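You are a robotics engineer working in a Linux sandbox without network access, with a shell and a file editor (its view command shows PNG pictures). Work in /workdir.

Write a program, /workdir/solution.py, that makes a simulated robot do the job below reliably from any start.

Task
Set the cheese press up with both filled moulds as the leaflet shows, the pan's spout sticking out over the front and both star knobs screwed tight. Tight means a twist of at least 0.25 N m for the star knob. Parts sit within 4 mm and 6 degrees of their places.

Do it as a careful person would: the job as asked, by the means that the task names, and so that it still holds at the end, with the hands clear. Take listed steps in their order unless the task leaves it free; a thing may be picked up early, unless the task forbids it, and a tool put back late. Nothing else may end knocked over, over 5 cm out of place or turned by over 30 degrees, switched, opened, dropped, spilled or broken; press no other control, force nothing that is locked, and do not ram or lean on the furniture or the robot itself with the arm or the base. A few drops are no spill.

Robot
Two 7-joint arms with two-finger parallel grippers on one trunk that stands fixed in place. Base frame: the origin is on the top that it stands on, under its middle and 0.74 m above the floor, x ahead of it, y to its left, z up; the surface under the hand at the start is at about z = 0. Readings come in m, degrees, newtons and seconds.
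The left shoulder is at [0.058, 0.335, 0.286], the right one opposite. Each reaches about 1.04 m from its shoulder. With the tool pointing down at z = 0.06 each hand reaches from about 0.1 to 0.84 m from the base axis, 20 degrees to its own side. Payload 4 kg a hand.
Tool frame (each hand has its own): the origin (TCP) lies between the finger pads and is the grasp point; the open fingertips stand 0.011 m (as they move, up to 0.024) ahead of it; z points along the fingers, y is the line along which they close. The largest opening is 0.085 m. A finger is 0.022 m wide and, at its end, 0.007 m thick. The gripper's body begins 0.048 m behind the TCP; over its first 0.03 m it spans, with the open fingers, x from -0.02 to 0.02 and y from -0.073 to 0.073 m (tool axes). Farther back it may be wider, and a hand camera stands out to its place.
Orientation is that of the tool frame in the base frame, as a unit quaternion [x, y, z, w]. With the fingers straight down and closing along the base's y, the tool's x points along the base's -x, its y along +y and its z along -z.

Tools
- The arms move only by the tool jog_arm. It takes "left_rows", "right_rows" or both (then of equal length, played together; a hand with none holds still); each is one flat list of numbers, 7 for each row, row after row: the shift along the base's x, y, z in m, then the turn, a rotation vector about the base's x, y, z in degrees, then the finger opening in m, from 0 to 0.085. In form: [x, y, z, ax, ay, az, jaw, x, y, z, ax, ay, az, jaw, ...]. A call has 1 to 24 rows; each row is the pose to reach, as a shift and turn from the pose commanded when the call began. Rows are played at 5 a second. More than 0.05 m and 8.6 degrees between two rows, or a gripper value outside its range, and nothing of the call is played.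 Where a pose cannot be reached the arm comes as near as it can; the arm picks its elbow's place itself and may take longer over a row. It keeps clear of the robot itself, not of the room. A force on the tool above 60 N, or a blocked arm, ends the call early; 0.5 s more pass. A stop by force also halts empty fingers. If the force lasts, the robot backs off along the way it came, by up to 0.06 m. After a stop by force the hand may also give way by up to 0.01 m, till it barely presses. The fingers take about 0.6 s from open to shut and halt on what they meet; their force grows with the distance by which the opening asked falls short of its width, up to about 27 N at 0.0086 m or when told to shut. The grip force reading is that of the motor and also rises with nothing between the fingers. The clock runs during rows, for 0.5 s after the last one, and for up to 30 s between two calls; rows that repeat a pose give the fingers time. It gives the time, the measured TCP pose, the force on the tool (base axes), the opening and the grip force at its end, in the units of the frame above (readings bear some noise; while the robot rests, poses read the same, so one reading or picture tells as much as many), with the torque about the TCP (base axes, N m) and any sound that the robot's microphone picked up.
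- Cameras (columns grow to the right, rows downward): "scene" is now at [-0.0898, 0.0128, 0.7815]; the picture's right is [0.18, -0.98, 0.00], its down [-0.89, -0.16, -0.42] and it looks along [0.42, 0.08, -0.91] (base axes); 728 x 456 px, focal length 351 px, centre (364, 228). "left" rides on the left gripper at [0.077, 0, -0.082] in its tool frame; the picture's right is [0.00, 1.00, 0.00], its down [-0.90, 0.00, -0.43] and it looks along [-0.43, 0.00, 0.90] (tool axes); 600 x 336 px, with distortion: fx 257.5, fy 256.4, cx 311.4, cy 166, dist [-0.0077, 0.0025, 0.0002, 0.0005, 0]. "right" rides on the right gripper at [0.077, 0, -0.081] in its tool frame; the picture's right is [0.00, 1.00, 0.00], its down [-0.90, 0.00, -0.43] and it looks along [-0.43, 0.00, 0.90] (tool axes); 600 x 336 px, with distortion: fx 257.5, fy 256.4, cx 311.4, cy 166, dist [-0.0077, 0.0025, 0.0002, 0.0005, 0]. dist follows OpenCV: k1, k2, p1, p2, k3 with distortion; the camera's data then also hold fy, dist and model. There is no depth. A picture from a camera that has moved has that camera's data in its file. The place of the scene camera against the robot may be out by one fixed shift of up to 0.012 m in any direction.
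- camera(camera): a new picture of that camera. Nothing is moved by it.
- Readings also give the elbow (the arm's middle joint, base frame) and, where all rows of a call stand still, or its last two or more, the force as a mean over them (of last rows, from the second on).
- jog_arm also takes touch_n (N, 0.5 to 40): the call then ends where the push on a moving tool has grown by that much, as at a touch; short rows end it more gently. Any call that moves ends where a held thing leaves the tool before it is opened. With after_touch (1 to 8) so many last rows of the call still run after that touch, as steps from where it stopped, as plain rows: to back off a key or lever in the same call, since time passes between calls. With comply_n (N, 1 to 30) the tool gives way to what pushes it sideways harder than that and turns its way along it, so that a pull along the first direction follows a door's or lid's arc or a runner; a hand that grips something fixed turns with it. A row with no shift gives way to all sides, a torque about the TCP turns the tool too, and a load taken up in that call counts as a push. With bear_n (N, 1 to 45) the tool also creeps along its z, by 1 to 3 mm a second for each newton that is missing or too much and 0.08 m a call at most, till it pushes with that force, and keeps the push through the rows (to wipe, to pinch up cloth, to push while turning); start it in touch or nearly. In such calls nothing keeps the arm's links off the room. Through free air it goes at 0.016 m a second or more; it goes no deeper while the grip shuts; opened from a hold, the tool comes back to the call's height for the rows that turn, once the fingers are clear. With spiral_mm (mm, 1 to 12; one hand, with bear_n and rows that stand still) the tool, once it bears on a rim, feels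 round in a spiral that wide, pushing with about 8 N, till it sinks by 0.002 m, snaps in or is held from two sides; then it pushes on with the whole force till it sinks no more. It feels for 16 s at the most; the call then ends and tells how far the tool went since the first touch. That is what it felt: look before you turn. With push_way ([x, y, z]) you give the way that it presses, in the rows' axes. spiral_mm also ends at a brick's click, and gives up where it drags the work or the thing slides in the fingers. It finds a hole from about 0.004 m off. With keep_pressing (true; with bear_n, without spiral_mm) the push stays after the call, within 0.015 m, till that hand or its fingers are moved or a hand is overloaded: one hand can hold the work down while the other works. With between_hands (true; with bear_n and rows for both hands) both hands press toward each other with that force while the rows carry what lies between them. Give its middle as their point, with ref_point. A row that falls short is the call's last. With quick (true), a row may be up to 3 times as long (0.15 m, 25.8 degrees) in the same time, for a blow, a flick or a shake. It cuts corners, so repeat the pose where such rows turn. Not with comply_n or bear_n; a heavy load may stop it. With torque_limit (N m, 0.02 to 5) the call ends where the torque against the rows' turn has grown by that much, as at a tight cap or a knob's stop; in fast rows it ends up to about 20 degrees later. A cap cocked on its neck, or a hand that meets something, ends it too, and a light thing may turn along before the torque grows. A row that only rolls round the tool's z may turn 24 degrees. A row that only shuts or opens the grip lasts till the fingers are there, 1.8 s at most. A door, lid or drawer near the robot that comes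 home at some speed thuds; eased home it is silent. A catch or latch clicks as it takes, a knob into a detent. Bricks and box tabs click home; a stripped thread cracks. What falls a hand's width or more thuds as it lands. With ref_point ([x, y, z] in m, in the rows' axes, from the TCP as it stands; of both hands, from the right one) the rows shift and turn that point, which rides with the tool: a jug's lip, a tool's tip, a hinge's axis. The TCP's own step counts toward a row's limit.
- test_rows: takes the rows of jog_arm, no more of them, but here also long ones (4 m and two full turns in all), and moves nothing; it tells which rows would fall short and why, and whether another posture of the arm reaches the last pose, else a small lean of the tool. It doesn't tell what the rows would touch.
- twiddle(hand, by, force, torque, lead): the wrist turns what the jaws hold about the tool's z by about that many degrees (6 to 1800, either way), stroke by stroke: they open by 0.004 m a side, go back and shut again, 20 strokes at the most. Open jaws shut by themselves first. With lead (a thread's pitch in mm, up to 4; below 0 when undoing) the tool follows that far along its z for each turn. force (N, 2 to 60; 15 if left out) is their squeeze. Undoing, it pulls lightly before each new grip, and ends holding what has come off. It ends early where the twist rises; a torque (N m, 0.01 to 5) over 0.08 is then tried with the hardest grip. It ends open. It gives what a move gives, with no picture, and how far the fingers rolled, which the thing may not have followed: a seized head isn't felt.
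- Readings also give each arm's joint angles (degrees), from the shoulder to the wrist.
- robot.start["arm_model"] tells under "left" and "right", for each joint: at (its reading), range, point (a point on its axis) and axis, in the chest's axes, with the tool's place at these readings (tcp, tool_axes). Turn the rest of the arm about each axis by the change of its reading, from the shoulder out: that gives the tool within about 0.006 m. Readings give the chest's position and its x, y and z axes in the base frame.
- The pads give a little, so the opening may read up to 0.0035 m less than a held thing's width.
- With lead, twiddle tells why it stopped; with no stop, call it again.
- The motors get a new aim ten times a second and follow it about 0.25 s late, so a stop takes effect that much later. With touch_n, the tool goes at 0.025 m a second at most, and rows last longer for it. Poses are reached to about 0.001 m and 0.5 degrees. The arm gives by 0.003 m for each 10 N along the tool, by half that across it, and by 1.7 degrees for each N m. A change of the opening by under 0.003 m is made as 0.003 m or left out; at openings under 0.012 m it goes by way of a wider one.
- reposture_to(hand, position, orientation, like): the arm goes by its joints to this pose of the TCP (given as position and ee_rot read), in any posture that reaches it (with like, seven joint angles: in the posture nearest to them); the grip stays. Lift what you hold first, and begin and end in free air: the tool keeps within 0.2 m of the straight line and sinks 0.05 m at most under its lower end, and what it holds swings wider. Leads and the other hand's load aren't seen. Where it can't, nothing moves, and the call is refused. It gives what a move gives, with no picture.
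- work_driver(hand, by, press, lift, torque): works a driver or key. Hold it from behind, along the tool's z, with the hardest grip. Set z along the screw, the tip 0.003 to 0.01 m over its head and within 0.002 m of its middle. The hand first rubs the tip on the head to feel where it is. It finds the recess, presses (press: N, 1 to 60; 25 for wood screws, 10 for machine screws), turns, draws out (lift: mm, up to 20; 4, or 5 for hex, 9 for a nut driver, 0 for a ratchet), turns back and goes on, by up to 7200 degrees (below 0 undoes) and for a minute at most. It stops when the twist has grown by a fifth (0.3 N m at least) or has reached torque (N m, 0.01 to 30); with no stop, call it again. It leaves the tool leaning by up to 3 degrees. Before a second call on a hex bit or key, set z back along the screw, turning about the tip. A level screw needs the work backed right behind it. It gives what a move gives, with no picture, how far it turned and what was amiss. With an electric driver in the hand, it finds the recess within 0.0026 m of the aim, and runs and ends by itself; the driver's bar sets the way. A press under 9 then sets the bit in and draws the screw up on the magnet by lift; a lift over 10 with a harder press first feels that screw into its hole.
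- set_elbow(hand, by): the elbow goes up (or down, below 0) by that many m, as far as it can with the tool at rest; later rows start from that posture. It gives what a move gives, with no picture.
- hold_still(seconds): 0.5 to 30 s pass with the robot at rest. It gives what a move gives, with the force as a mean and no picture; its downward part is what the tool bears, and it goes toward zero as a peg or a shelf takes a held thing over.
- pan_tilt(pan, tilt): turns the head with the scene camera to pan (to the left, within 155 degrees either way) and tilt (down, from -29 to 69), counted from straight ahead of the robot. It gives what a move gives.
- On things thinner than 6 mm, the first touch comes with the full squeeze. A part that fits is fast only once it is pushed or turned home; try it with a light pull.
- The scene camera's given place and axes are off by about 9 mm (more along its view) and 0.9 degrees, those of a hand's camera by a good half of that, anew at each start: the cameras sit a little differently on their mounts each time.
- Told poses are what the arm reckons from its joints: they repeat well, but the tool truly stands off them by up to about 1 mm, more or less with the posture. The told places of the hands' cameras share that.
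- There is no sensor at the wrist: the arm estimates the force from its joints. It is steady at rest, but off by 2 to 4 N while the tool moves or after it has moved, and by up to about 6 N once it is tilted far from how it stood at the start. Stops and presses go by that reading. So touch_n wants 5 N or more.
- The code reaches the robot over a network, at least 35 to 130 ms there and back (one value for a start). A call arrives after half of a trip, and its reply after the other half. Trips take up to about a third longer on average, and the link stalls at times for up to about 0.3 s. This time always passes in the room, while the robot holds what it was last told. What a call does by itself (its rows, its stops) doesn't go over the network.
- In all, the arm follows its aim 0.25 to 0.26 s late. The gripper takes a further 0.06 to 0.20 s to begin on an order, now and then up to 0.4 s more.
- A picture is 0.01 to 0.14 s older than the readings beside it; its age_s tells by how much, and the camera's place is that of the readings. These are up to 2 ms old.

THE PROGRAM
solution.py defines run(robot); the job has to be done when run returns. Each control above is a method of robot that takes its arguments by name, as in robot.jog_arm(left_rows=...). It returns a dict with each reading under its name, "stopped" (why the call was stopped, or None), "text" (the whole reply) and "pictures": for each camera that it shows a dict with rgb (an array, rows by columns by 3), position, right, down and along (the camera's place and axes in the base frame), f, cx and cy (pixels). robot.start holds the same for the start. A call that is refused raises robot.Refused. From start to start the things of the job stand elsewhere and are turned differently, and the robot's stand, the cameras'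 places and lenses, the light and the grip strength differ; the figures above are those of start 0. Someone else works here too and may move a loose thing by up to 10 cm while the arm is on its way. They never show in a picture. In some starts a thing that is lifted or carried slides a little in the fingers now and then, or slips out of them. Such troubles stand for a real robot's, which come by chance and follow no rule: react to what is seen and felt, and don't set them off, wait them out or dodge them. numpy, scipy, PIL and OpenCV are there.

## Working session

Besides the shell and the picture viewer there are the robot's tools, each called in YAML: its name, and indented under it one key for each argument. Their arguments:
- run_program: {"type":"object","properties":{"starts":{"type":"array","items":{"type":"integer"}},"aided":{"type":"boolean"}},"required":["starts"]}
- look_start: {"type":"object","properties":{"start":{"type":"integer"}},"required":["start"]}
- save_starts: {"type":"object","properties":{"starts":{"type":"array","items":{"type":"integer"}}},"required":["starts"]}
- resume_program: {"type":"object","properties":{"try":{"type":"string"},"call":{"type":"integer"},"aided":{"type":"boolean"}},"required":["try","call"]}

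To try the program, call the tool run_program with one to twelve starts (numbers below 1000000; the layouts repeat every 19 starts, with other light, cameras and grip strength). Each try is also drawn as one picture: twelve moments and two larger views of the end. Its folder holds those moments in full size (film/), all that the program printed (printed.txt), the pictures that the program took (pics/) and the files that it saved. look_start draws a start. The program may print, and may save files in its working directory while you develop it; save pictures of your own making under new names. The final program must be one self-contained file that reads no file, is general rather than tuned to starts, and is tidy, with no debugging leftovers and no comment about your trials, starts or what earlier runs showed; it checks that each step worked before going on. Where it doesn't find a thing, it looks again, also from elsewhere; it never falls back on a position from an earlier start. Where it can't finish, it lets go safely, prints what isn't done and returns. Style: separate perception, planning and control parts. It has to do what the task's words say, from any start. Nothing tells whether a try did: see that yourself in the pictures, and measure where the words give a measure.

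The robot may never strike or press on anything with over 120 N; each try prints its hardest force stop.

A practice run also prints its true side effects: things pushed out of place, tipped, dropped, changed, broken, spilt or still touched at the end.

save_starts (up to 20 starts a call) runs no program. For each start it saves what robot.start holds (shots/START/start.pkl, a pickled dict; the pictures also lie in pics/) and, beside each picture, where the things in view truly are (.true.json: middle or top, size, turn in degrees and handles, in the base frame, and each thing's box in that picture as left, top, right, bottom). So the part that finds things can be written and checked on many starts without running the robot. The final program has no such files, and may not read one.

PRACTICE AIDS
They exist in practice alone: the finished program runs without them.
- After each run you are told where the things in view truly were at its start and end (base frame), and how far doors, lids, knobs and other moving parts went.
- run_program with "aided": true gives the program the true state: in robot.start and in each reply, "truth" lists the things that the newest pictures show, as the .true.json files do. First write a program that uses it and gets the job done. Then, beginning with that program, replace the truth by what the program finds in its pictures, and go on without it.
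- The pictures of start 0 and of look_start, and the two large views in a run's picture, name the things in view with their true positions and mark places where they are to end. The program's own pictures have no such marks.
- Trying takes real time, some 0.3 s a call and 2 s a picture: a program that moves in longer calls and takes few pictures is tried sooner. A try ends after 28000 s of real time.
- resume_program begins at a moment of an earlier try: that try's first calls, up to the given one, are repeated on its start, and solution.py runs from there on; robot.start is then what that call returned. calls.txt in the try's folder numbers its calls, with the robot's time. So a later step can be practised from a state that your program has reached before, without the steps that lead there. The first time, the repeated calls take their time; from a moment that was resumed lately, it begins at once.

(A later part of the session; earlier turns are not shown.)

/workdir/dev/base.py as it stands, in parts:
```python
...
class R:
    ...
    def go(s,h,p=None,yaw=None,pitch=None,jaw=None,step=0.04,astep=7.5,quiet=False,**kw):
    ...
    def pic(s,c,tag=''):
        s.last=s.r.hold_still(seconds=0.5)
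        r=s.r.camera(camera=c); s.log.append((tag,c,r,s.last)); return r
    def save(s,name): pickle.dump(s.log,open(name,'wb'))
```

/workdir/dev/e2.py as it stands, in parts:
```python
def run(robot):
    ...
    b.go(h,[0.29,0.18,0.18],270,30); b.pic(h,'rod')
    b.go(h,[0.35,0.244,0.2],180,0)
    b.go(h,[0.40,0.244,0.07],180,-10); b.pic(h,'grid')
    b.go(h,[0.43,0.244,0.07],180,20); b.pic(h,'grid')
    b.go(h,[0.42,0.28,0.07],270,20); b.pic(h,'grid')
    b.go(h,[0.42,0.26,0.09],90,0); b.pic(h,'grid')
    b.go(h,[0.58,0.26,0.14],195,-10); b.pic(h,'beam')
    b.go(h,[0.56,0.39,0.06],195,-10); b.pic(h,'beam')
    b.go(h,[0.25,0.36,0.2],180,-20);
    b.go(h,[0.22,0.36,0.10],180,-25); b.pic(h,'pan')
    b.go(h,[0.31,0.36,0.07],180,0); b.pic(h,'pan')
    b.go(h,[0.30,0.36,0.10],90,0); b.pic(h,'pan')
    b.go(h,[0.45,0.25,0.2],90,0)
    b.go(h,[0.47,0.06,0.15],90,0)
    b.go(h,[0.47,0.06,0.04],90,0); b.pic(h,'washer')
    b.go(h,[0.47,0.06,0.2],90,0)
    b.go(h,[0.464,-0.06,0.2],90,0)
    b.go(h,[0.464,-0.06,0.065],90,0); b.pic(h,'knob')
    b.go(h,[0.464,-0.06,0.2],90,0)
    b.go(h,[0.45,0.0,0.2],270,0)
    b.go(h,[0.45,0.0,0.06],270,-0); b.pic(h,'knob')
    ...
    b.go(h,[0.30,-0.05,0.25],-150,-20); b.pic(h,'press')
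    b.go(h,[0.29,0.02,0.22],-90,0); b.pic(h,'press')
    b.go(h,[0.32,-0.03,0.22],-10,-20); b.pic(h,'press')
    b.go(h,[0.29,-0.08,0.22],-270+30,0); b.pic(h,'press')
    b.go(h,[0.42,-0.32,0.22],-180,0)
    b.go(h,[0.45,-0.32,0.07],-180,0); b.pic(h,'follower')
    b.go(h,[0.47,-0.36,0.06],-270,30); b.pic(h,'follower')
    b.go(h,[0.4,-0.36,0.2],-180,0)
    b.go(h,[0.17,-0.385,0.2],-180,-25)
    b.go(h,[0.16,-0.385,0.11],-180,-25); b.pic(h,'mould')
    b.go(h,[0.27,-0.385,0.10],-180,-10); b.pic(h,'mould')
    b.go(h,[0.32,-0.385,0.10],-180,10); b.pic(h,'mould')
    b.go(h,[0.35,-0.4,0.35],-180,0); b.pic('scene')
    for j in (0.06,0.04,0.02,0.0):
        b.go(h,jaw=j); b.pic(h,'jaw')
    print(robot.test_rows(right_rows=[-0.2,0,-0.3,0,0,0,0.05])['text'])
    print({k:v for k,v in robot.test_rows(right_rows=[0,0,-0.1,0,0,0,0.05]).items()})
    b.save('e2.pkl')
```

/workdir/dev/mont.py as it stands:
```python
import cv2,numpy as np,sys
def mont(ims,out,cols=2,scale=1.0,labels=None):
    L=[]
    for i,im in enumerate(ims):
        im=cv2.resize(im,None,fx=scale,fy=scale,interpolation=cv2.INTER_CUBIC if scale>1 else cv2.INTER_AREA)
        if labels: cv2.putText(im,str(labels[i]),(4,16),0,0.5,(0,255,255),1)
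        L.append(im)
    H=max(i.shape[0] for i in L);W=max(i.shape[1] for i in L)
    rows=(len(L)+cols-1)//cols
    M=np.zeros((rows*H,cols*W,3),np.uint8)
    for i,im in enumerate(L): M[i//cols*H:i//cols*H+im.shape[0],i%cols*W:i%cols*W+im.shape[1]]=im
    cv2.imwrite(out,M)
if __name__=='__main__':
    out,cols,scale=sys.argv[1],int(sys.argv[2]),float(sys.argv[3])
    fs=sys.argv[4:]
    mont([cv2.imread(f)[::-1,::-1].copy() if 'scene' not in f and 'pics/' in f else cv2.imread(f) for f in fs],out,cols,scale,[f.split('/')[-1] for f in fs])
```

```bash
cd /workdir; head -20 runs/003_start0/printed.txt | cut -c1-200; python3 - <<'EOF'
import re
s=open('dev/e2.py').read()
a=s.index("    b.go(h,[0.25,0.36,0.2],180,-20);"); e=s.index("    b.go(h,[0.45,0.25,0.2],90,0)")
s=s[:a]+"""    b.go(h,[0.35,0.36,0.2],180,0);
    b.go(h,[0.31,0.36,0.09],180,10); b.pic(h,'pan')
    b.go(h,[0.25,0.36,0.11],180,20); b.pic(h,'pan')
    b.go(h,[0.32,0.34,0.11],90,0); b.pic(h,'pan')
"""+s[e:]
a=s.index("    b.go(h,[0.17,-0.385,0.2],-180,-25)"); e=s.index("    b.go(h,[0.35,-0.4,0.35],-180,0)")
s=s[:a]+"""    b.go(h,[0.22,-0.385,0.2],-180,20)
    b.go(h,[0.20,-0.385,0.12],-180,25); b.pic(h,'mould')
    b.go(h,[0.25,-0.385,0.10],-180,20); b.pic(h,'mould')
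    b.go(h,[0.32,-0.385,0.10],-180,10); b.pic(h,'mould')
    b.go(h,[0.30,-0.385,0.17],-180,0); b.pic(h,'mould')
"""+s[e:]
open('dev/e2.py','w').write(s)
EOF
cat dev/base.py dev/e2.py > solution.py
```

```text
r go [ 0.3  -0.4   0.35] (-90, 0) e [-0.1 -0.6  0.2] [ 0.1 -0.1 -0.2] [-30  -8 -11 106  -2  82 109] F [2.9, 0.8, -1.4] w 0.0852 0.0
l go [0.32 0.1  0.3 ] (90, 0) e [0.  0.5 0. ] [-0.  -0.   0.2] [ -1  11 -50 100   9  73  39] F [0.9, -4.4, 2.2] w 0.0852 0.1
l go [0.3  0.   0.25] (150, -20) e [ 0.3 -0.8  0.2] [-0.1  0.   0.1] [ 34   8 -31 114  22  44 -48] F [-1.9, -0.3, 2.0] w 0.0852 0.2
l still [0.3  0.   0.25] (150, -20) e [ 0.2 -0.7  0.3] [-0.1 -0.  -0.1] [ 34   8 -31 114  22  44 -48] F [-2.1, -0.6, 2.4] w 0.0852 0.0
l still [0.3  0.   0.25] (150, -20) e [ 0.2 -0.7  0.3] [-0.1 -0.  -0.1] [ 34   8 -31 114  22  44 -48] F [-2.1, -0.7, 2.4] w 0.0852 0.0
l go [0.3  0.   0.25] (150, -20) e [ 0.1  0.5 -0.6] [-0.1 -0.  -0.1] [ 34   8 -31 114  22  44 -48] F [-1.9, -2.1, 2.3] w 0.0852 0.1
l go [0.3  0.   0.25] (150, -20) e [-0.1  0.2  0.4] [-0.1 -0.  -0.1] [ 34   8 -31 114  22  44 -48] F [-0.9, -0.9, 3.3] w 0.0852 0.1
l go [0.3  0.   0.25] (150, -20) e [ 0.4 -1.  -0.6] [0.4 0.1 0.4] [ 34   9 -31 114  23  45 -49] F [-0.8, -0.9, 1.4] w 0.0852 0.0
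l go [0.27 0.   0.22] (180, -20) e [-0.3  0.3  0.1] [-0.3 -0.  -0.1] [ 60  13 -15 113  29  52 -92] F [-0.8, -1.7, 2.9] w 0.0852 0.0
l go [ 0.29 -0.02  0.22] (90, -10) e [ 0.4  0.1 -0.5] [-0.1 -0.2  0.1] [ 24  19 -36 106   8  50  27] F [-0.6, -4.0, 1.5] w 0.0852 0.0
l go [ 0.29 -0.08  0.22] (90, 10) e [0.  0.3 0. ] [-0.   0.2  0.1] [ 47  36 -29  78  20  80  12] F [-1.0, -3.5, 1.5] w 0.0852 0.0
l go [0.29 0.11 0.21] (90, 0) e [-1.1  0.2 -0.1] [ 0.1 -0.2 -0.3] [ 16  11 -32 116   7  55  38] F [-0.2, -3.5, 2.6] w 0.0852 0.2
l go [0.32 0.   0.22] (20, -20) e [ 0.7 -0.3  0. ] [ 0.1  0.1 -0. ] [  9  35 -48  90   7  71 104] F [0.5, -3.0, 1.7] w 0.0852 0.0
l go [0.26 0.   0.22] (10, 10) e [0.  0.5 0.5] [ 0.2 -0.4  0. ] [ 33  20 -44 107  28  61  81] F [-0.5, -2.3, 1.8] w 0.0852 0.0
l go [0.26 0.11 0.2 ] (180, 0) e [ 0.4 -0.2  1.1] [-0.1  0.2  0. ] [ 36   7 -13 121   2  52 -49] F [-1.5, -4.0, 0.8] w 0.0852 0.1
l go [0.33 0.11 0.18] (180, 30) e [0.8 0.4 0. ] [ 0.1  0.  -0.1] [ 21  34 -10  94  -9  79 -26] F [1.6, -2.5, 0.2] w 0.0852 0.1
l go [0.29 0.18 0.18] (270, 30) e [-0.3  0.  -0.2] [0.2 0.2 0.3] [  4   6   5 138 -44  46 -54] F [0.7, -3.4, 3.2] w 0.0852 0.1
l go [0.35  0.244 0.2  ] (180, 0) e [ 0.  -0.7  0.4] [-0.5  0.1 -0.1] [ 12   8  -4 120   0  52 -16] F [-0.5, -2.5, 1.1] w 0.0852 0.0
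l go [0.4   0.244 0.07 ] (180, -10) e [-0.2  0.4  0.4] [0.3 0.2 0. ] [ 18  25   2 132  10  13 -26] F [-0.9, -1.2, 2.3] w 0.0852 0.0
l go [0.43  0.244 0.07 ] (180, 20) e [ 0.5  0.1 -0.4] [-0.3  0.3  0.2] [  4  42  -8  97   2  60 -13] F [-0.5, -3.2, 0.9] w 0.0852 0.0
```

run_program:
  starts: [0]
  aided: true

```text
start 0: the program ran to its end; ended at 170 s after 137 calls; force stops 0; side effects: none; picture: runs/004_start0/film.png
truly, at the start (base frame, m): whey pan middle [0.25, 0.357, 0.011], turned -96.0 degrees; draining grid middle [0.419, 0.244, 0.015], turned -91.0 degrees; filled cheese mould middle [0.102, -0.147, 0.031], turned -96.0 degrees; wooden follower middle [0.47, -0.324, 0.02], turned -178.0 degrees; thick washer middle [0.47, 0.037, 0.003], turned -53.0 degrees; filled cheese mould middle [0.181, -0.385, 0.031], turned -87.0 degrees; wooden follower middle [0.291, -0.262, 0.02], turned -80.0 degrees; thick washer middle [0.396, 0.064, 0.003], turned 69.0 degrees; press beam middle [0.597, 0.243, 0.011], turned 105.0 degrees; star knob middle [0.464, -0.07, 0.022], turned -90.0 degrees; star knob middle [0.434, -0.14, 0.022], turned -85.0 degrees; leaflet middle [0.636, -0.192, 0.133], turned -87.0 degrees
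truly, at the end (base frame, m): whey pan middle [0.25, 0.357, 0.011], turned -96.0 degrees; draining grid middle [0.419, 0.244, 0.015], turned -91.0 degrees; filled cheese mould middle [0.102, -0.147, 0.031], turned -96.0 degrees; wooden follower middle [0.47, -0.324, 0.02], turned -178.0 degrees; thick washer middle [0.47, 0.037, 0.003], turned -53.0 degrees; filled cheese mould middle [0.181, -0.385, 0.031], turned -87.0 degrees; wooden follower middle [0.291, -0.262, 0.02], turned -80.0 degrees; thick washer middle [0.396, 0.064, 0.003], turned 69.0 degrees; press beam middle [0.597, 0.243, 0.011], turned 105.0 degrees; star knob middle [0.464, -0.07, 0.022], turned -90.0 degrees; star knob middle [0.434, -0.14, 0.022], turned -85.0 degrees; leaflet middle [0.636, -0.192, 0.133], turned -87.0 degrees
, 0.5, -2.0] w 0.06 0.1
r go [ 0.35 -0.4   0.35] (-180, 0) e [0.  0.1 0. ] [0.1 0.1 0.3] [-115    0  -99   99    0   82   17] F [0.4, 0.6, -1.9] w 0.04 0.0
r go [ 0.35 -0.4   0.35] (-180, 0) e [ 0.   0.1 -0.1] [ 0.1  0.1 -0.2] [-115    0  -99   99    0   82   16] F [-0.4, 1.5, -2.1] w 0.02 0.0
r go [ 0.35 -0.4   0.35] (-180, 0) e [0.  0.1 0. ] [-0.5 -0.   0.2] [-114    1  -99   99    1   81   15] F [-0.7, 1.4, -0.2] w 0.0 20.6
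right hand would fall short: row 1 (row 1: joint 4 at its end (1 is at the shoulder); short by 0.111 m and 0.0 degrees; no clear posture reaches the last pose from here; it does with the tool turned by [30.0, 0.0, 0.0] degrees about the base axes)
{'stopped': None, 'text': 'every row is in reach', 'every row is in reach': '', 'truth': [{'name': 'whey pan', 'centre': [0.25, 0.357, 0.011], 'size': [0.232, 0.14, 0.022], 'yaw': -96.0, 'tilt': 0, 'foot_top_z': [0.0, 0.022]}, {'name': 'draining grid', 'centre': [0.419, 0.244, 0.015], 'size': [0.223, 0.103, 0.03], 'yaw': -91.0, 'tilt': 0, 'foot_top_z': [0.0, 0.03]}, {'name': 'filled cheese mould', 'centre': [0.102, -0.147, 0.031], 'size': [0.084, 0.084, 0.062], 'yaw': -96.0, 'tilt': 0, 'foot_top_z': [0.0, 0.062]}, {'name': 'wooden follower', 'centre': [0.47, -0.324, 0.02], 'size': [0.075, 0.075, 0.04], 'yaw': -178.0, 'tilt': 0, 'foot_top_z': [0.0, 0.04]}, {'name': 'thick washer', 'centre': [0.47, 0.037, 0.003], 'size': [0.029, 0.029, 0.006], 'yaw': -53.0, 'tilt': 0, 'foot_top_z': [0.0, 0.006]}, {'name': 'filled cheese mould', 'centre': [0.181, -0.385, 0.031], 'size': [0.084, 0.084, 0.062], 'yaw': -87.0, 'tilt': 0, 'foot_top_z': [0.0, 0.062]}, {'name': 'wooden follower', 'centre': [0.291, -0.262, 0.02], 'size': [0.075, 0.075, 0.04], 'yaw': -80.0, 'tilt': 0, 'foot_top_z': [0.0, 0.04]}, {'name': 'thick washer', 'centre': [0.396, 0.064, 0.003], 'size': [0.029, 0.029, 0.006], 'yaw': 69.0, 'tilt': 0, 'foot_top_z': [0.0, 0.006]}, {'name': 'press beam', 'centre': [0.597, 0.243, 0.011], 'size': [0.33, 0.04, 0.022], 'yaw': 105.0, 'tilt': 0, 'foot_top_z': [0.0, 0.022]}, {'name': 'star knob', 'centre': [0.464, -0.07, 0.022], 'size': [0.048, 0.046, 0.028], 'yaw': -90.0, 'tilt': 0, 'foot_top_z': [0.008, 0.036]}, {'name': 'star knob', 'centre':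 [0.434, -0.14, 0.022], 'size': [0.048, 0.046, 0.028], 'yaw': -85.0, 'tilt': 0, 'foot_top_z': [0.008, 0.036]}, {'name': 'leaflet', 'centre': [0.636, -0.192, 0.133], 'size': [0.42, 0.193, 0.265], 'yaw': -87.0, 'tilt': 0, 'foot_top_z': [0.0, 0.265]}], 'pictures': {}}
```

```bash
cd /workdir; grep -n "^r go" runs/004_start0/printed.txt | cut -c1-150 | head -20; python3 - <<'EOF'
import pickle,sys,cv2
sys.path.insert(0,'dev')
from mont import mont
L=pickle.load(open('runs/004_start0/e2.pkl','rb'))
ims=[(f'{i} {t} {c}',r['pictures'][c]['rgb'][:,:,::-1].copy()) for i,(t,c,r,_) in enumerate(L)]
print([a for a,_ in ims])
for k,sl in enumerate([range(2,14),range(14,22),range(26,34)]):
    mont([ims[i][1] for i in sl],f'v/e{k}.png',3 if k==0 else 2,1.0 if k==0 else 1.2,[ims[i][0] for i in sl])
EOF
```

```text
1:r go [ 0.3  -0.4   0.35] (-90, 0) e [-0.3  0.   0.2] [ 0.2  0.1 -0.3] [-30  -8 -11 106  -2  82 109] F [1.2, 0.7, 0.0] w 0.0852 0.0
40:r go [ 0.3  -0.05  0.25] (-150, -20) e [ 0.4  0.2 -0.2] [-0.5  0.2 -0.3] [-51 -24 -81 119 -30  48  13] F [0.5, 1.5, -1.3] w 0.0852 0.0
41:r go [0.29 0.02 0.22] (-90, 0) e [ 0.7 -0.4 -0.2] [0.  0.  0.2] [ -87  -30 -121   98  -27   68   63] F [0.7, 0.9, -0.5] w 0.0852 0.0
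42:r go [ 0.32 -0.03  0.22] (-10, -20) e [ 0.1 -0.5  0.3] [0.3 0.1 0. ] [-122  -30 -144   92  -28   82  155] F [-0.4, 0.3, 0.3] w 0.0852 0.1
43:r go [ 0.29 -0.08  0.22] (-240, 0) e [ 0.5 -0.3 -0.2] [ 0.3 -0.  -0.3] [-77 -44 -82 111 -44  80 -53] F [1.8, -0.4, 0.2] w 0.0852 0.0
44:r go [ 0.42 -0.32  0.22] (-180, 0) e [-0.1 -1.1 -0.3] [-0.   0.1  0.1] [-130  -26 -109  108  -27   66   32] F [0.7, 0.4, 0.6] w 0.0852 0.1
45:r go [ 0.45 -0.32  0.07] (-180, 0) e [0.  1.1 0.1] [-0.1  0.1 -0. ] [-146  -42 -126  114  -47   48   46] F [1.5, 0.2, -0.2] w 0.0852 0.1
46:r go [ 0.47 -0.36  0.06] (-270, 30) e [0.8 0.5 0. ] [-0.2  0.2  0.1] [-172  -56 -123  104  -65   84  -12] F [1.2, 2.1, 0.6] w 0.0852 0.1
47:r go [ 0.4  -0.36  0.2 ] (-180, 0) e [-0.5  0.3 -0.5] [ 0.  -0.2 -0.1] [-138  -23 -113  113  -25   60   36] F [1.8, 0.6, -0.3] w 0.0852 0.0
48:r go [ 0.22  -0.385  0.2  ] (-180, 20) e [-1.  -0.7  0.4] [ 0.3  0.  -0.2] [-133  -17 -104  126   -7   68   35] F [2.3, 2.8, 0.0] w 0.0852 0.0
49:r go [ 0.2   -0.385  0.12 ] (-180, 25) e [ 0.1 -0.3 -0.4] [0.1 0.4 0.4] [-149  -32 -117  133  -18   55   48] F [1.3, 2.4, 0.4] w 0.0852 0.0
50:r go [ 0.25  -0.385  0.1  ] (-180, 20) e [ 1.   0.4 -0.1] [-0.2  0.3 -0.2] [-152  -34 -121  130  -24   53   48] F [0.7, 1.3, 0.6] w 0.0852 0.0
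51:r go [ 0.32  -0.385  0.1  ] (-180, 10) e [0.2 0.  0.5] [-0.1  0.3 -0.1] [-152  -32 -123  126  -30   49   49] F [1.1, 0.7, -0.2] w 0.0852 0.1
52:r go [ 0.3   -0.385  0.17 ] (-180, 0) e [-0.5 -0.2 -0.1] [ 0.2 -0.2  0.2] [-134  -12 -107  131  -16   47   37] F [1.8, 1.8, -0.1] w 0.0852 0.1
53:r go [ 0.35 -0.4   0.35] (-180, 0) e [ 0.6 -0.4  0.5] [-0.3 -0.6 -0.2] [-115    3 -101   99    3   81   13] F [0.5, 1.2, -0.6] w 0.0852 0.0
54:r go [ 0.35 -0.4   0.35] (-180, 0) e [ 0.2 -0.1 -0.1] [ 0.1  0.1 -0.2] [-115    0  -99   99    0   82   16] F [0.3, 0.5, -2.0] w 0.06 0.1
55:r go [ 0.35 -0.4   0.35] (-180, 0) e [0.  0.1 0. ] [0.1 0.1 0.3] [-115    0  -99   99    0   82   17] F [0.4, 0.6, -1.9] w 0.04 0.0
56:r go [ 0.35 -0.4   0.35] (-180, 0) e [ 0.   0.1 -0.1] [ 0.1  0.1 -0.2] [-115    0  -99   99    0   82   16] F [-0.4, 1.5, -2.1] w 0.02 0.0
57:r go [ 0.35 -0.4   0.35] (-180, 0) e [0.  0.1 0. ] [-0.5 -0.   0.2] [-114    1  -99   99    1   81   15] F [-0.7, 1.4, -0.2] w 0.0 20.6
['0 press left', '1 press left', '2 press left', '3 press left', '4 press left', '5 press left', '6 press left', '7 rod left', '8 rod left', '9 rod left', '10 grid left', '11 grid left', '12 grid left', '13 grid left', '14 beam left', '15 beam left', '16 pan left', '17 pan left', '18 pan left', '19 washer left', '20 knob left', '21 knob left', '22 press right', '23 press right', '24 press right', '25 press right', '26 follower right', '27 follower right', '28 mould right', '29 mould right', '30 mould right', '31 mould right', '32  scene', '33 jaw right', '34 jaw right', '35 jaw right', '36 jaw right']
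```

View /workdir/v/e0.png

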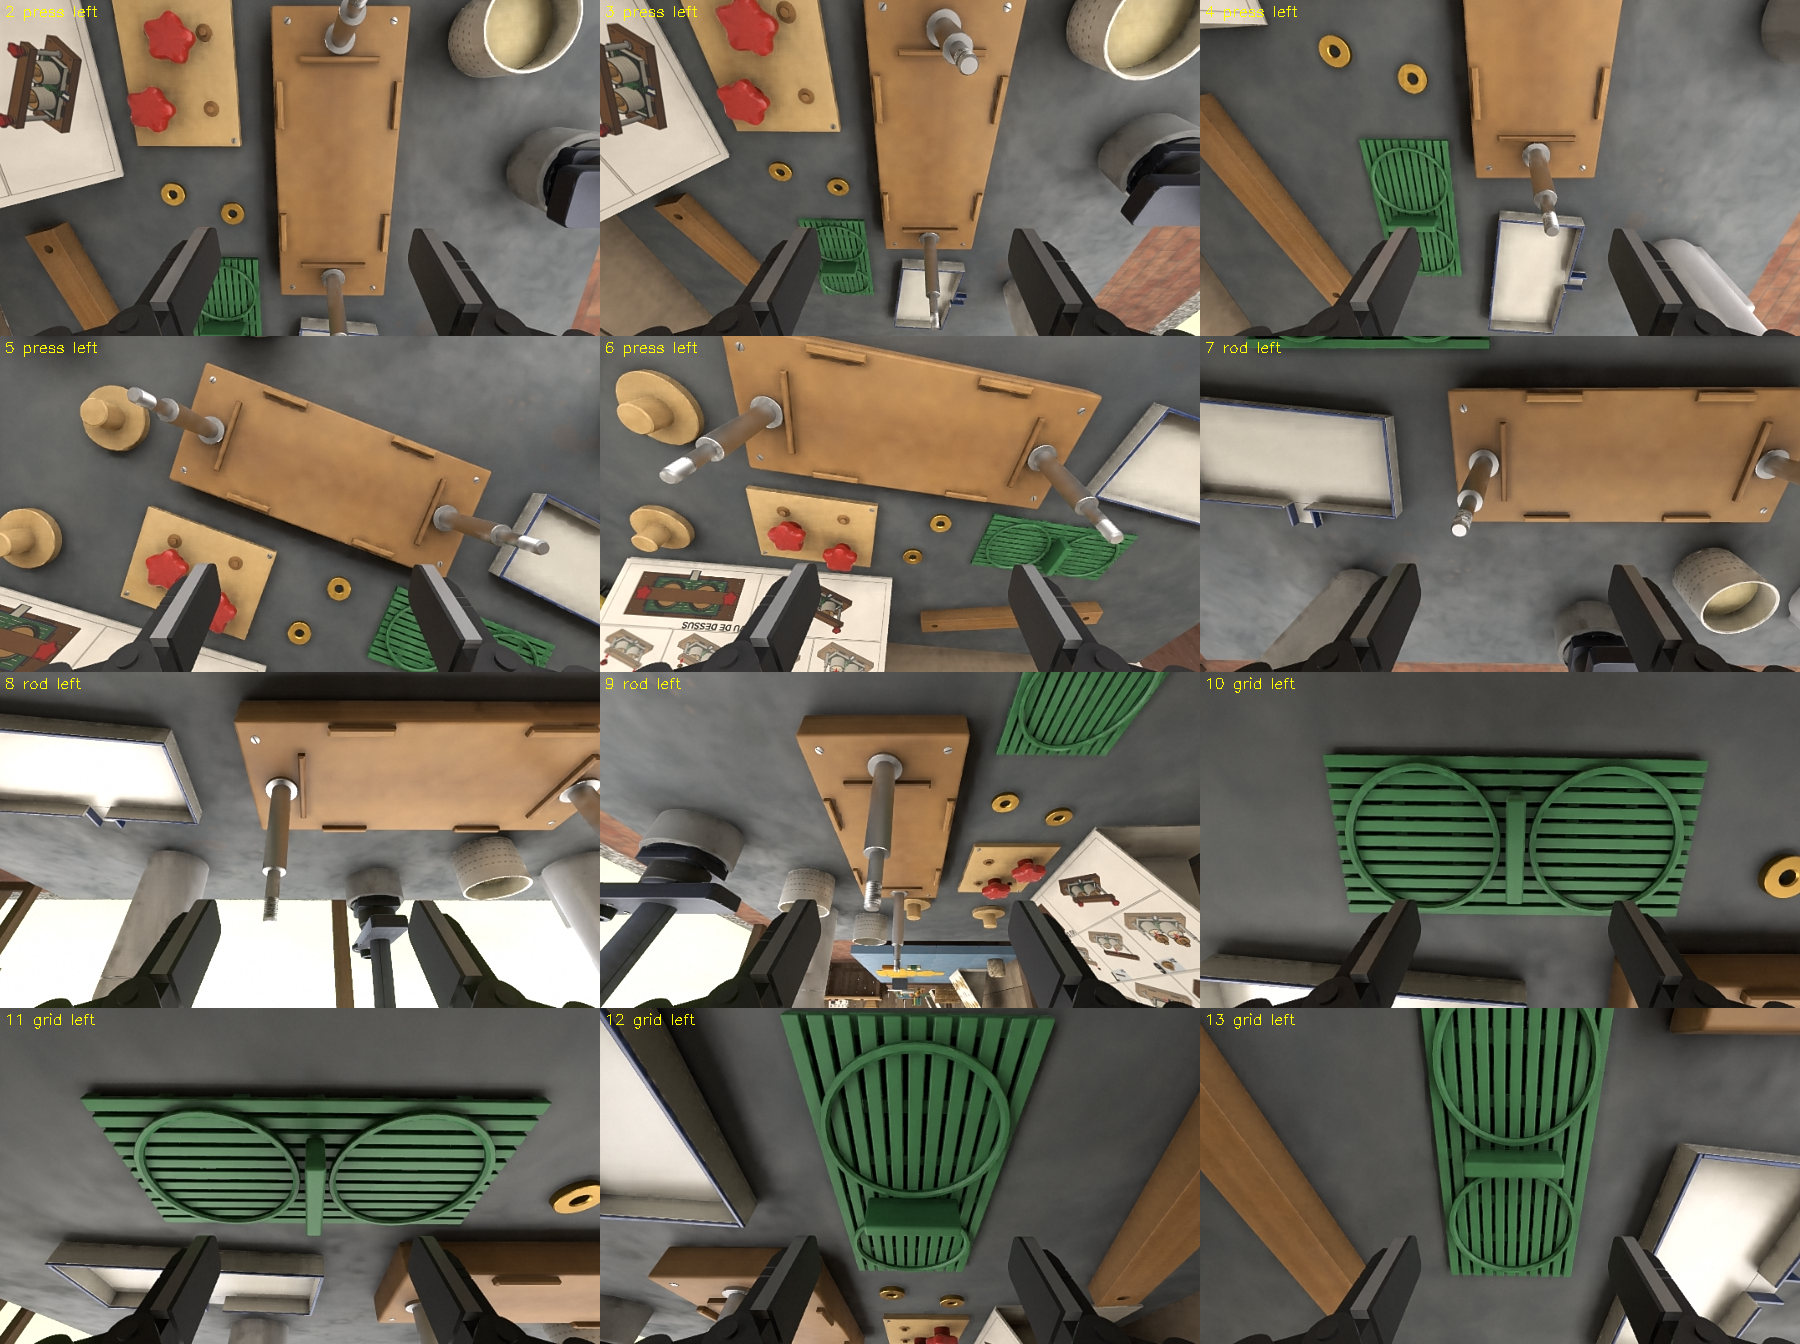

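View /workdir/v/e1.png

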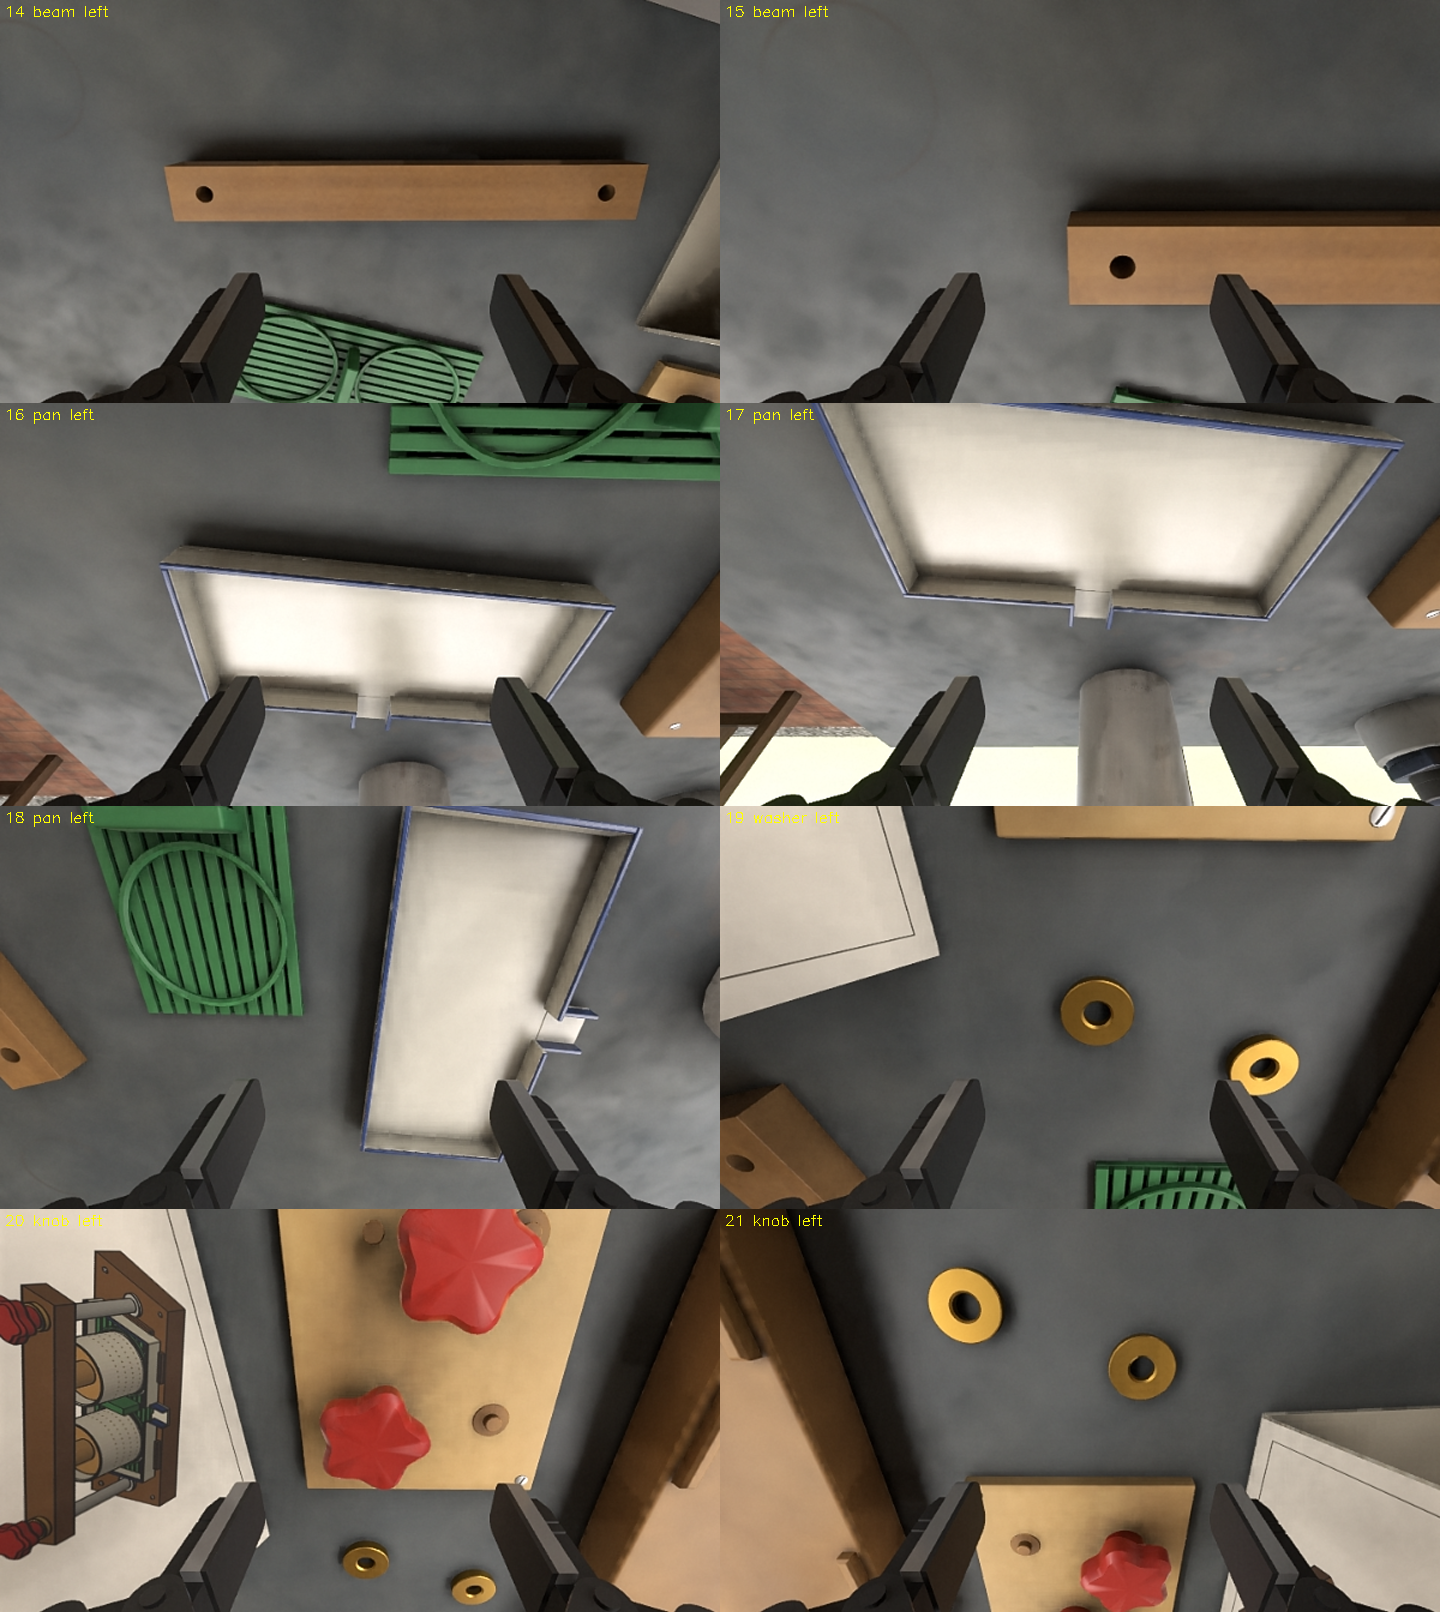

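View /workdir/v/e2.png

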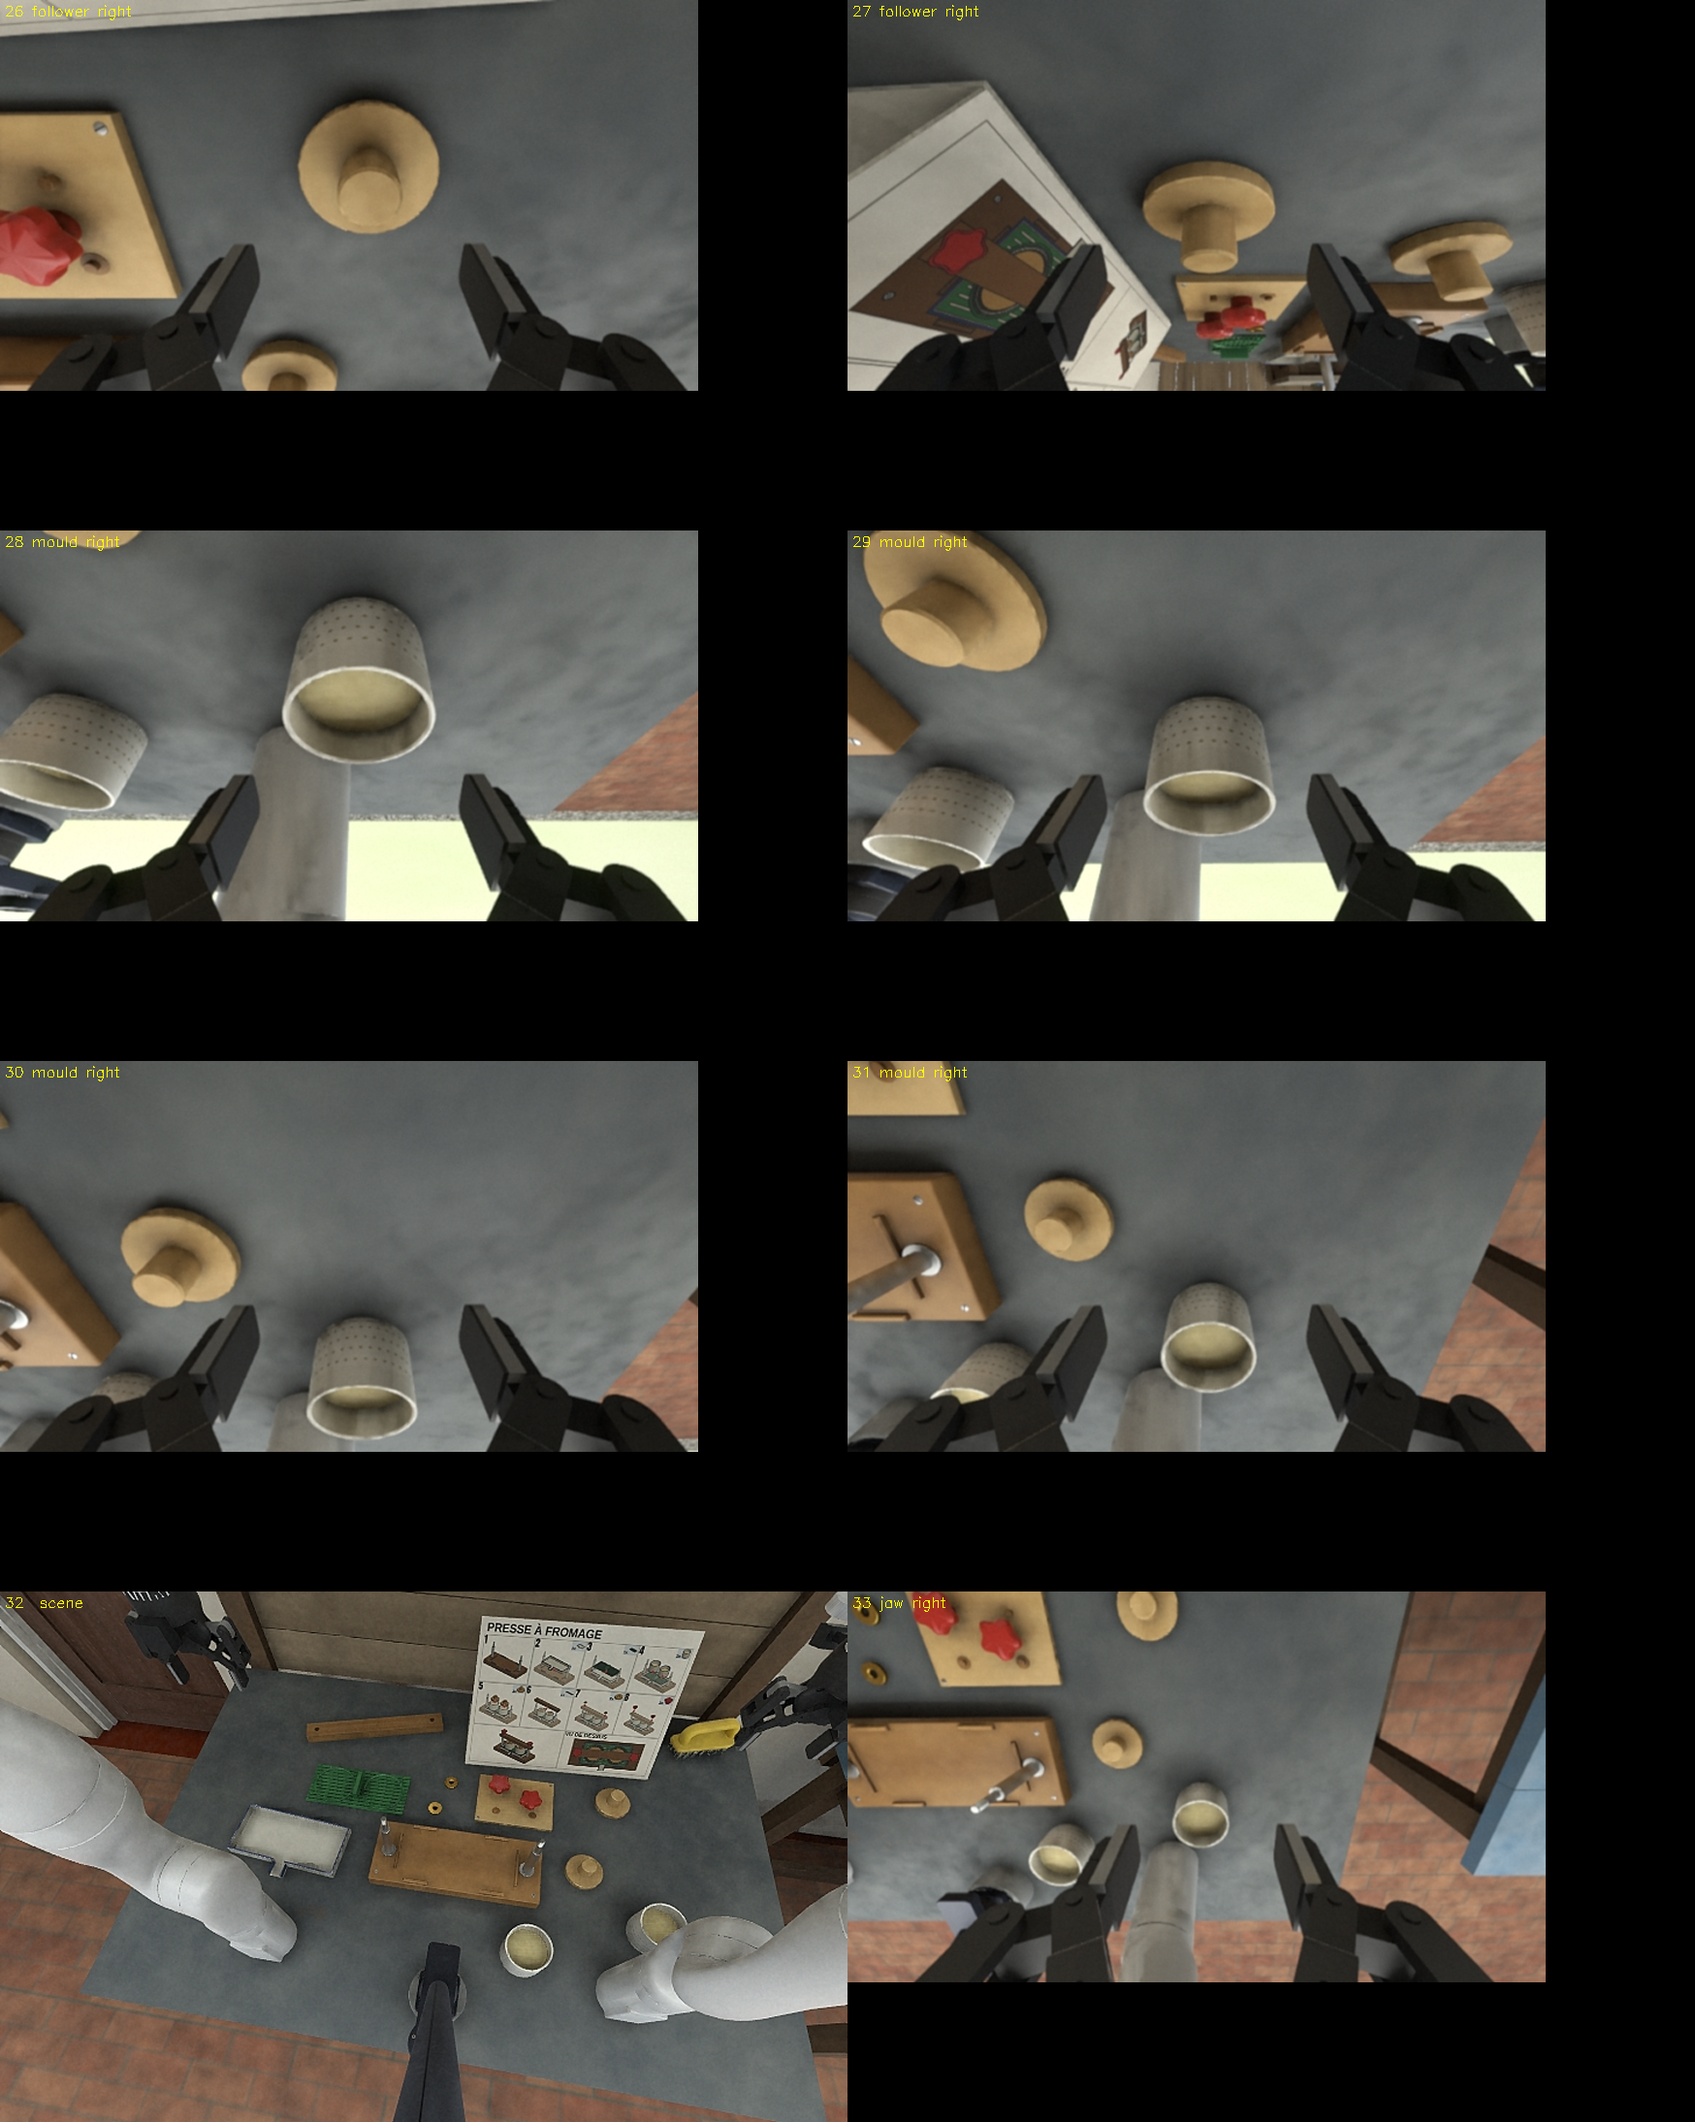

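```bash
cd /workdir; cat > dev/meas.py <<'EOF'
import numpy as np, cv2, pickle, sys
from scipy.spatial.transform import Rotation as Rot
from scipy.optimize import least_squares
sys.path.insert(0,'dev')
from mont import mont
class V:
    def __init__(s,p,cam):
        s.cam=cam; s.rgb=p['rgb']; s.f=cv2.GaussianBlur(p['rgb'].astype(np.float32),(0,0),0.6)
        s.R0=Rot.from_matrix(np.array([p['right'],p['down'],p['along']]).T); s.c0=np.array(p['position'])
        s.K=(p['f'],p.get('fy',p['f']),p['cx'],p['cy']); s.d=p.get('dist',np.zeros(5)); s.set(np.zeros(6))
    def set(s,m): s.R=(s.R0*Rot.from_rotvec(m[3:6])).as_matrix(); s.c=s.c0+s.R0.apply(m[:3]); s.pp=m[6:8] if len(m)>6 else np.zeros(2)
    def proj(s,P):
        Q=(P-s.c)@s.R; z=np.maximum(Q[...,2],1e-3); x=Q[...,0]/z; y=Q[...,1]/z; r=np.minimum(x*x+y*y,4); k1,k2,p1,p2,k3=s.d
        g=1+r*(k1+r*k2)
        return np.stack([s.K[0]*(x*g+2*p1*x*y+p2*(r+2*x*x))+s.K[2],s.K[1]*(y*g+p1*(r+2*y*y)+2*p2*x*y)+s.K[3]],-1)+s.pp-0.5
    def back(s,uv,z):
        uv=np.array(uv,float).reshape(-1,1,2)+0.5-s.pp
        n=cv2.undistortPoints(uv,np.array([[s.K[0],0,s.K[2]],[0,s.K[1],s.K[3]],[0,0,1]]),s.d)[:,0]
        d=np.c_[n,np.ones(len(n))]@s.R.T
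        return s.c+d*((z-s.c[2])/d[:,2:])
def line(a,b,n=30,m=0.06):
    a=np.array(a,float);b=np.array(b,float);t=np.linspace(m,1-m,n)[:,None]
    return a+(b-a)*t, np.tile((b-a)/np.linalg.norm(b-a),(n,1))
def circ(c,r,n=48,a0=0,a1=2*np.pi):
    t=np.linspace(a0,a1,n,endpoint=False); return np.array(c)+r*np.c_[np.cos(t),np.sin(t),0*t], np.c_[-np.sin(t),np.cos(t),0*t]
def cat(L): return np.vstack([a for a,b in L]),np.vstack([b for a,b in L])
def place(PT,x,y,yaw,z=0):
    R=Rot.from_euler('z',yaw).as_matrix(); return PT[0]@R.T+[x,y,z],PT[1]@R.T
def local(c,x,y,yaw): return (c-[x,y,0])@Rot.from_euler('z',yaw).as_matrix()
def search(v,P,T,rng,w=None,thr=3):
    uv=v.proj(P); t=v.proj(P+T*1e-4)-uv; t/=np.linalg.norm(t,axis=1,keepdims=True)+1e-12; n=np.c_[t[:,1],-t[:,0]]
    s=np.arange(-rng-1,rng+1.01,0.5)
    pr=0
    for o in (-1,0,1):
        g=(uv[:,None]+n[:,None]*s[None,:,None]+o*t[:,None]).astype(np.float32)
        pr=pr+cv2.remap(v.f,g[...,0],g[...,1],cv2.INTER_CUBIC,borderMode=cv2.BORDER_REPLICATE)/3
    d=pr[:,2:]-pr[:,:-2]
    m=np.linalg.norm(d,axis=2) if w is None else np.abs(d@np.array(w))
    s=s[1:-1]; pk=(m[:,1:-1]>=m[:,:-2])&(m[:,1:-1]>m[:,2:])
    sc=m[:,1:-1]*pk*np.exp(-0.5*(s[1:-1]/rng*1.2)**2); k=sc.argmax(1)+1; i=np.arange(len(P))
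    a,b,c=m[i,k-1],m[i,k],m[i,k+1]; off=s[k]+0.5*0.5*(a-c)/np.minimum(a-2*b+c,-1e-6)
    H,W=v.rgb.shape[:2]
    ok=(sc.max(1)>thr)&(uv[:,0]>3)&(uv[:,0]<W-4)&(uv[:,1]>3)&(uv[:,1]<H-4)&(pr.max(2).min(1)>22)
    return uv+n*off[:,None],n,ok
def fit(views,model,x0,rngs=(12,8,5,3,2,2),w=None,thr=3,verbose=True):
    # model(x,v,ref)->P,T (sets v); visibility judged at ref
    x=np.array(x0,float)
    for rng in rngs:
        ref=x.copy(); obs=[search(v,*model(x,v,ref),rng,w,thr) for v in views]
        def res(y):
            o=[]
            for v,(q,n,ok) in zip(views,obs):
                P=model(y,v,ref)[0]; o.append((((v.proj(P)-q)*n).sum(1))[ok])
            return np.concatenate(o)
        r=least_squares(res,x,loss='cauchy',f_scale=max(0.3,rng/6),x_scale=1e-3,diff_step=None,max_nfev=30); x=r.x
    e=r.fun
    sd=np.sqrt(np.diag(np.linalg.pinv(r.jac.T@r.jac)))*0.3
    if verbose: print('n',len(e),'med',np.median(np.abs(e)).round(3),'\n x',(x*1000).round(2),'\n sd',(sd*1000).round(2))
    return x
def draw(views,model,x,out,cols=2,sc=2,crop=True):
    ims=[]
    for v in views:
        P,T=model(x,v,x); uv=v.proj(P)
        im=cv2.resize(v.rgb[:,:,::-1],None,fx=sc,fy=sc,interpolation=cv2.INTER_CUBIC)
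        for u in (uv+0.5)*sc-0.5:
            if abs(u).max()<5000: cv2.circle(im,(int(u[0]*8),int(u[1]*8)),6,(255,0,255),-1,cv2.LINE_AA,3)
        if crop:
            a=np.clip(((uv.min(0)-10)*sc).astype(int),0,None); b=((uv.max(0)+10)*sc).astype(int); im=im[a[1]:b[1],a[0]:b[0]]
        if im.size: ims.append(im)
    mont(ims,out,cols)
L=pickle.load(open('runs/004_start0/e2.pkl','rb'))
VS=[V(r['pictures'][c],c) for t,c,r,_ in L]
EOF
cat > dev/m1.py <<'EOF'
from meas import *
def box(hx,hy,z0,z1,cl,n=30):
    C=[(hx,hy),(-hx,hy),(-hx,-hy),(hx,-hy)]; out=[]
    for i in range(4):
        a,b=C[i],C[(i+1)%4]; mid=(np.array(a)+b)/2
        facing=(cl[:2]-mid)@mid>0
        if not facing: out.append(line((*a,z1),(*b,z1),n))
        else: out.append(line((*a,z0),(*b,z0),n))
    return cat(out)
def model(x,v,ref):
    v.set(np.r_[ref[6:12] if v.cam=='left' else ref[12:18]]); cl=local(v.c,*ref[:3])
    v.set(np.r_[x[6:12] if v.cam=='left' else x[12:18]])
    return place(box(x[3],x[4],0,x[5],cl),*x[:3])
vs=VS[:8]+VS[22:26]
for v in VS[:2]: print(v.back([[300,168]],0.02))
x=fit(vs,model,[0.29,-0.015,0,0.072,0.17,0.024]+[0]*12,rngs=(14,10,8,5,3,2,2),w=(1,0,-1),thr=2)
draw(vs,model,x,'v/a.png',4,1); np.save('dev/x1.npy',x)
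EOF
python3 dev/m1.py
```

```text
[[0.31331476 0.00856085 0.02      ]]
[[0.28105039 0.01203879 0.02      ]]
n 836 med 0.145 
 x [ 2.8349e+02 -1.7000e-01 -1.7400e+00  8.6320e+01  1.6932e+02  2.9060e+01
 -1.2500e+00 -5.6300e+00  1.6800e+00 -1.4400e+00 -4.6200e+00 -2.6900e+00
  3.7200e+00  2.8700e+00 -7.5700e+00  1.2000e-01 -1.0730e+01  6.2800e+00] 
 sd [0.05 0.03 0.48 0.07 0.08 0.18 0.17 0.19 0.19 0.52 0.45 0.43 0.37 0.36
 0.22 0.96 0.95 0.71]
```

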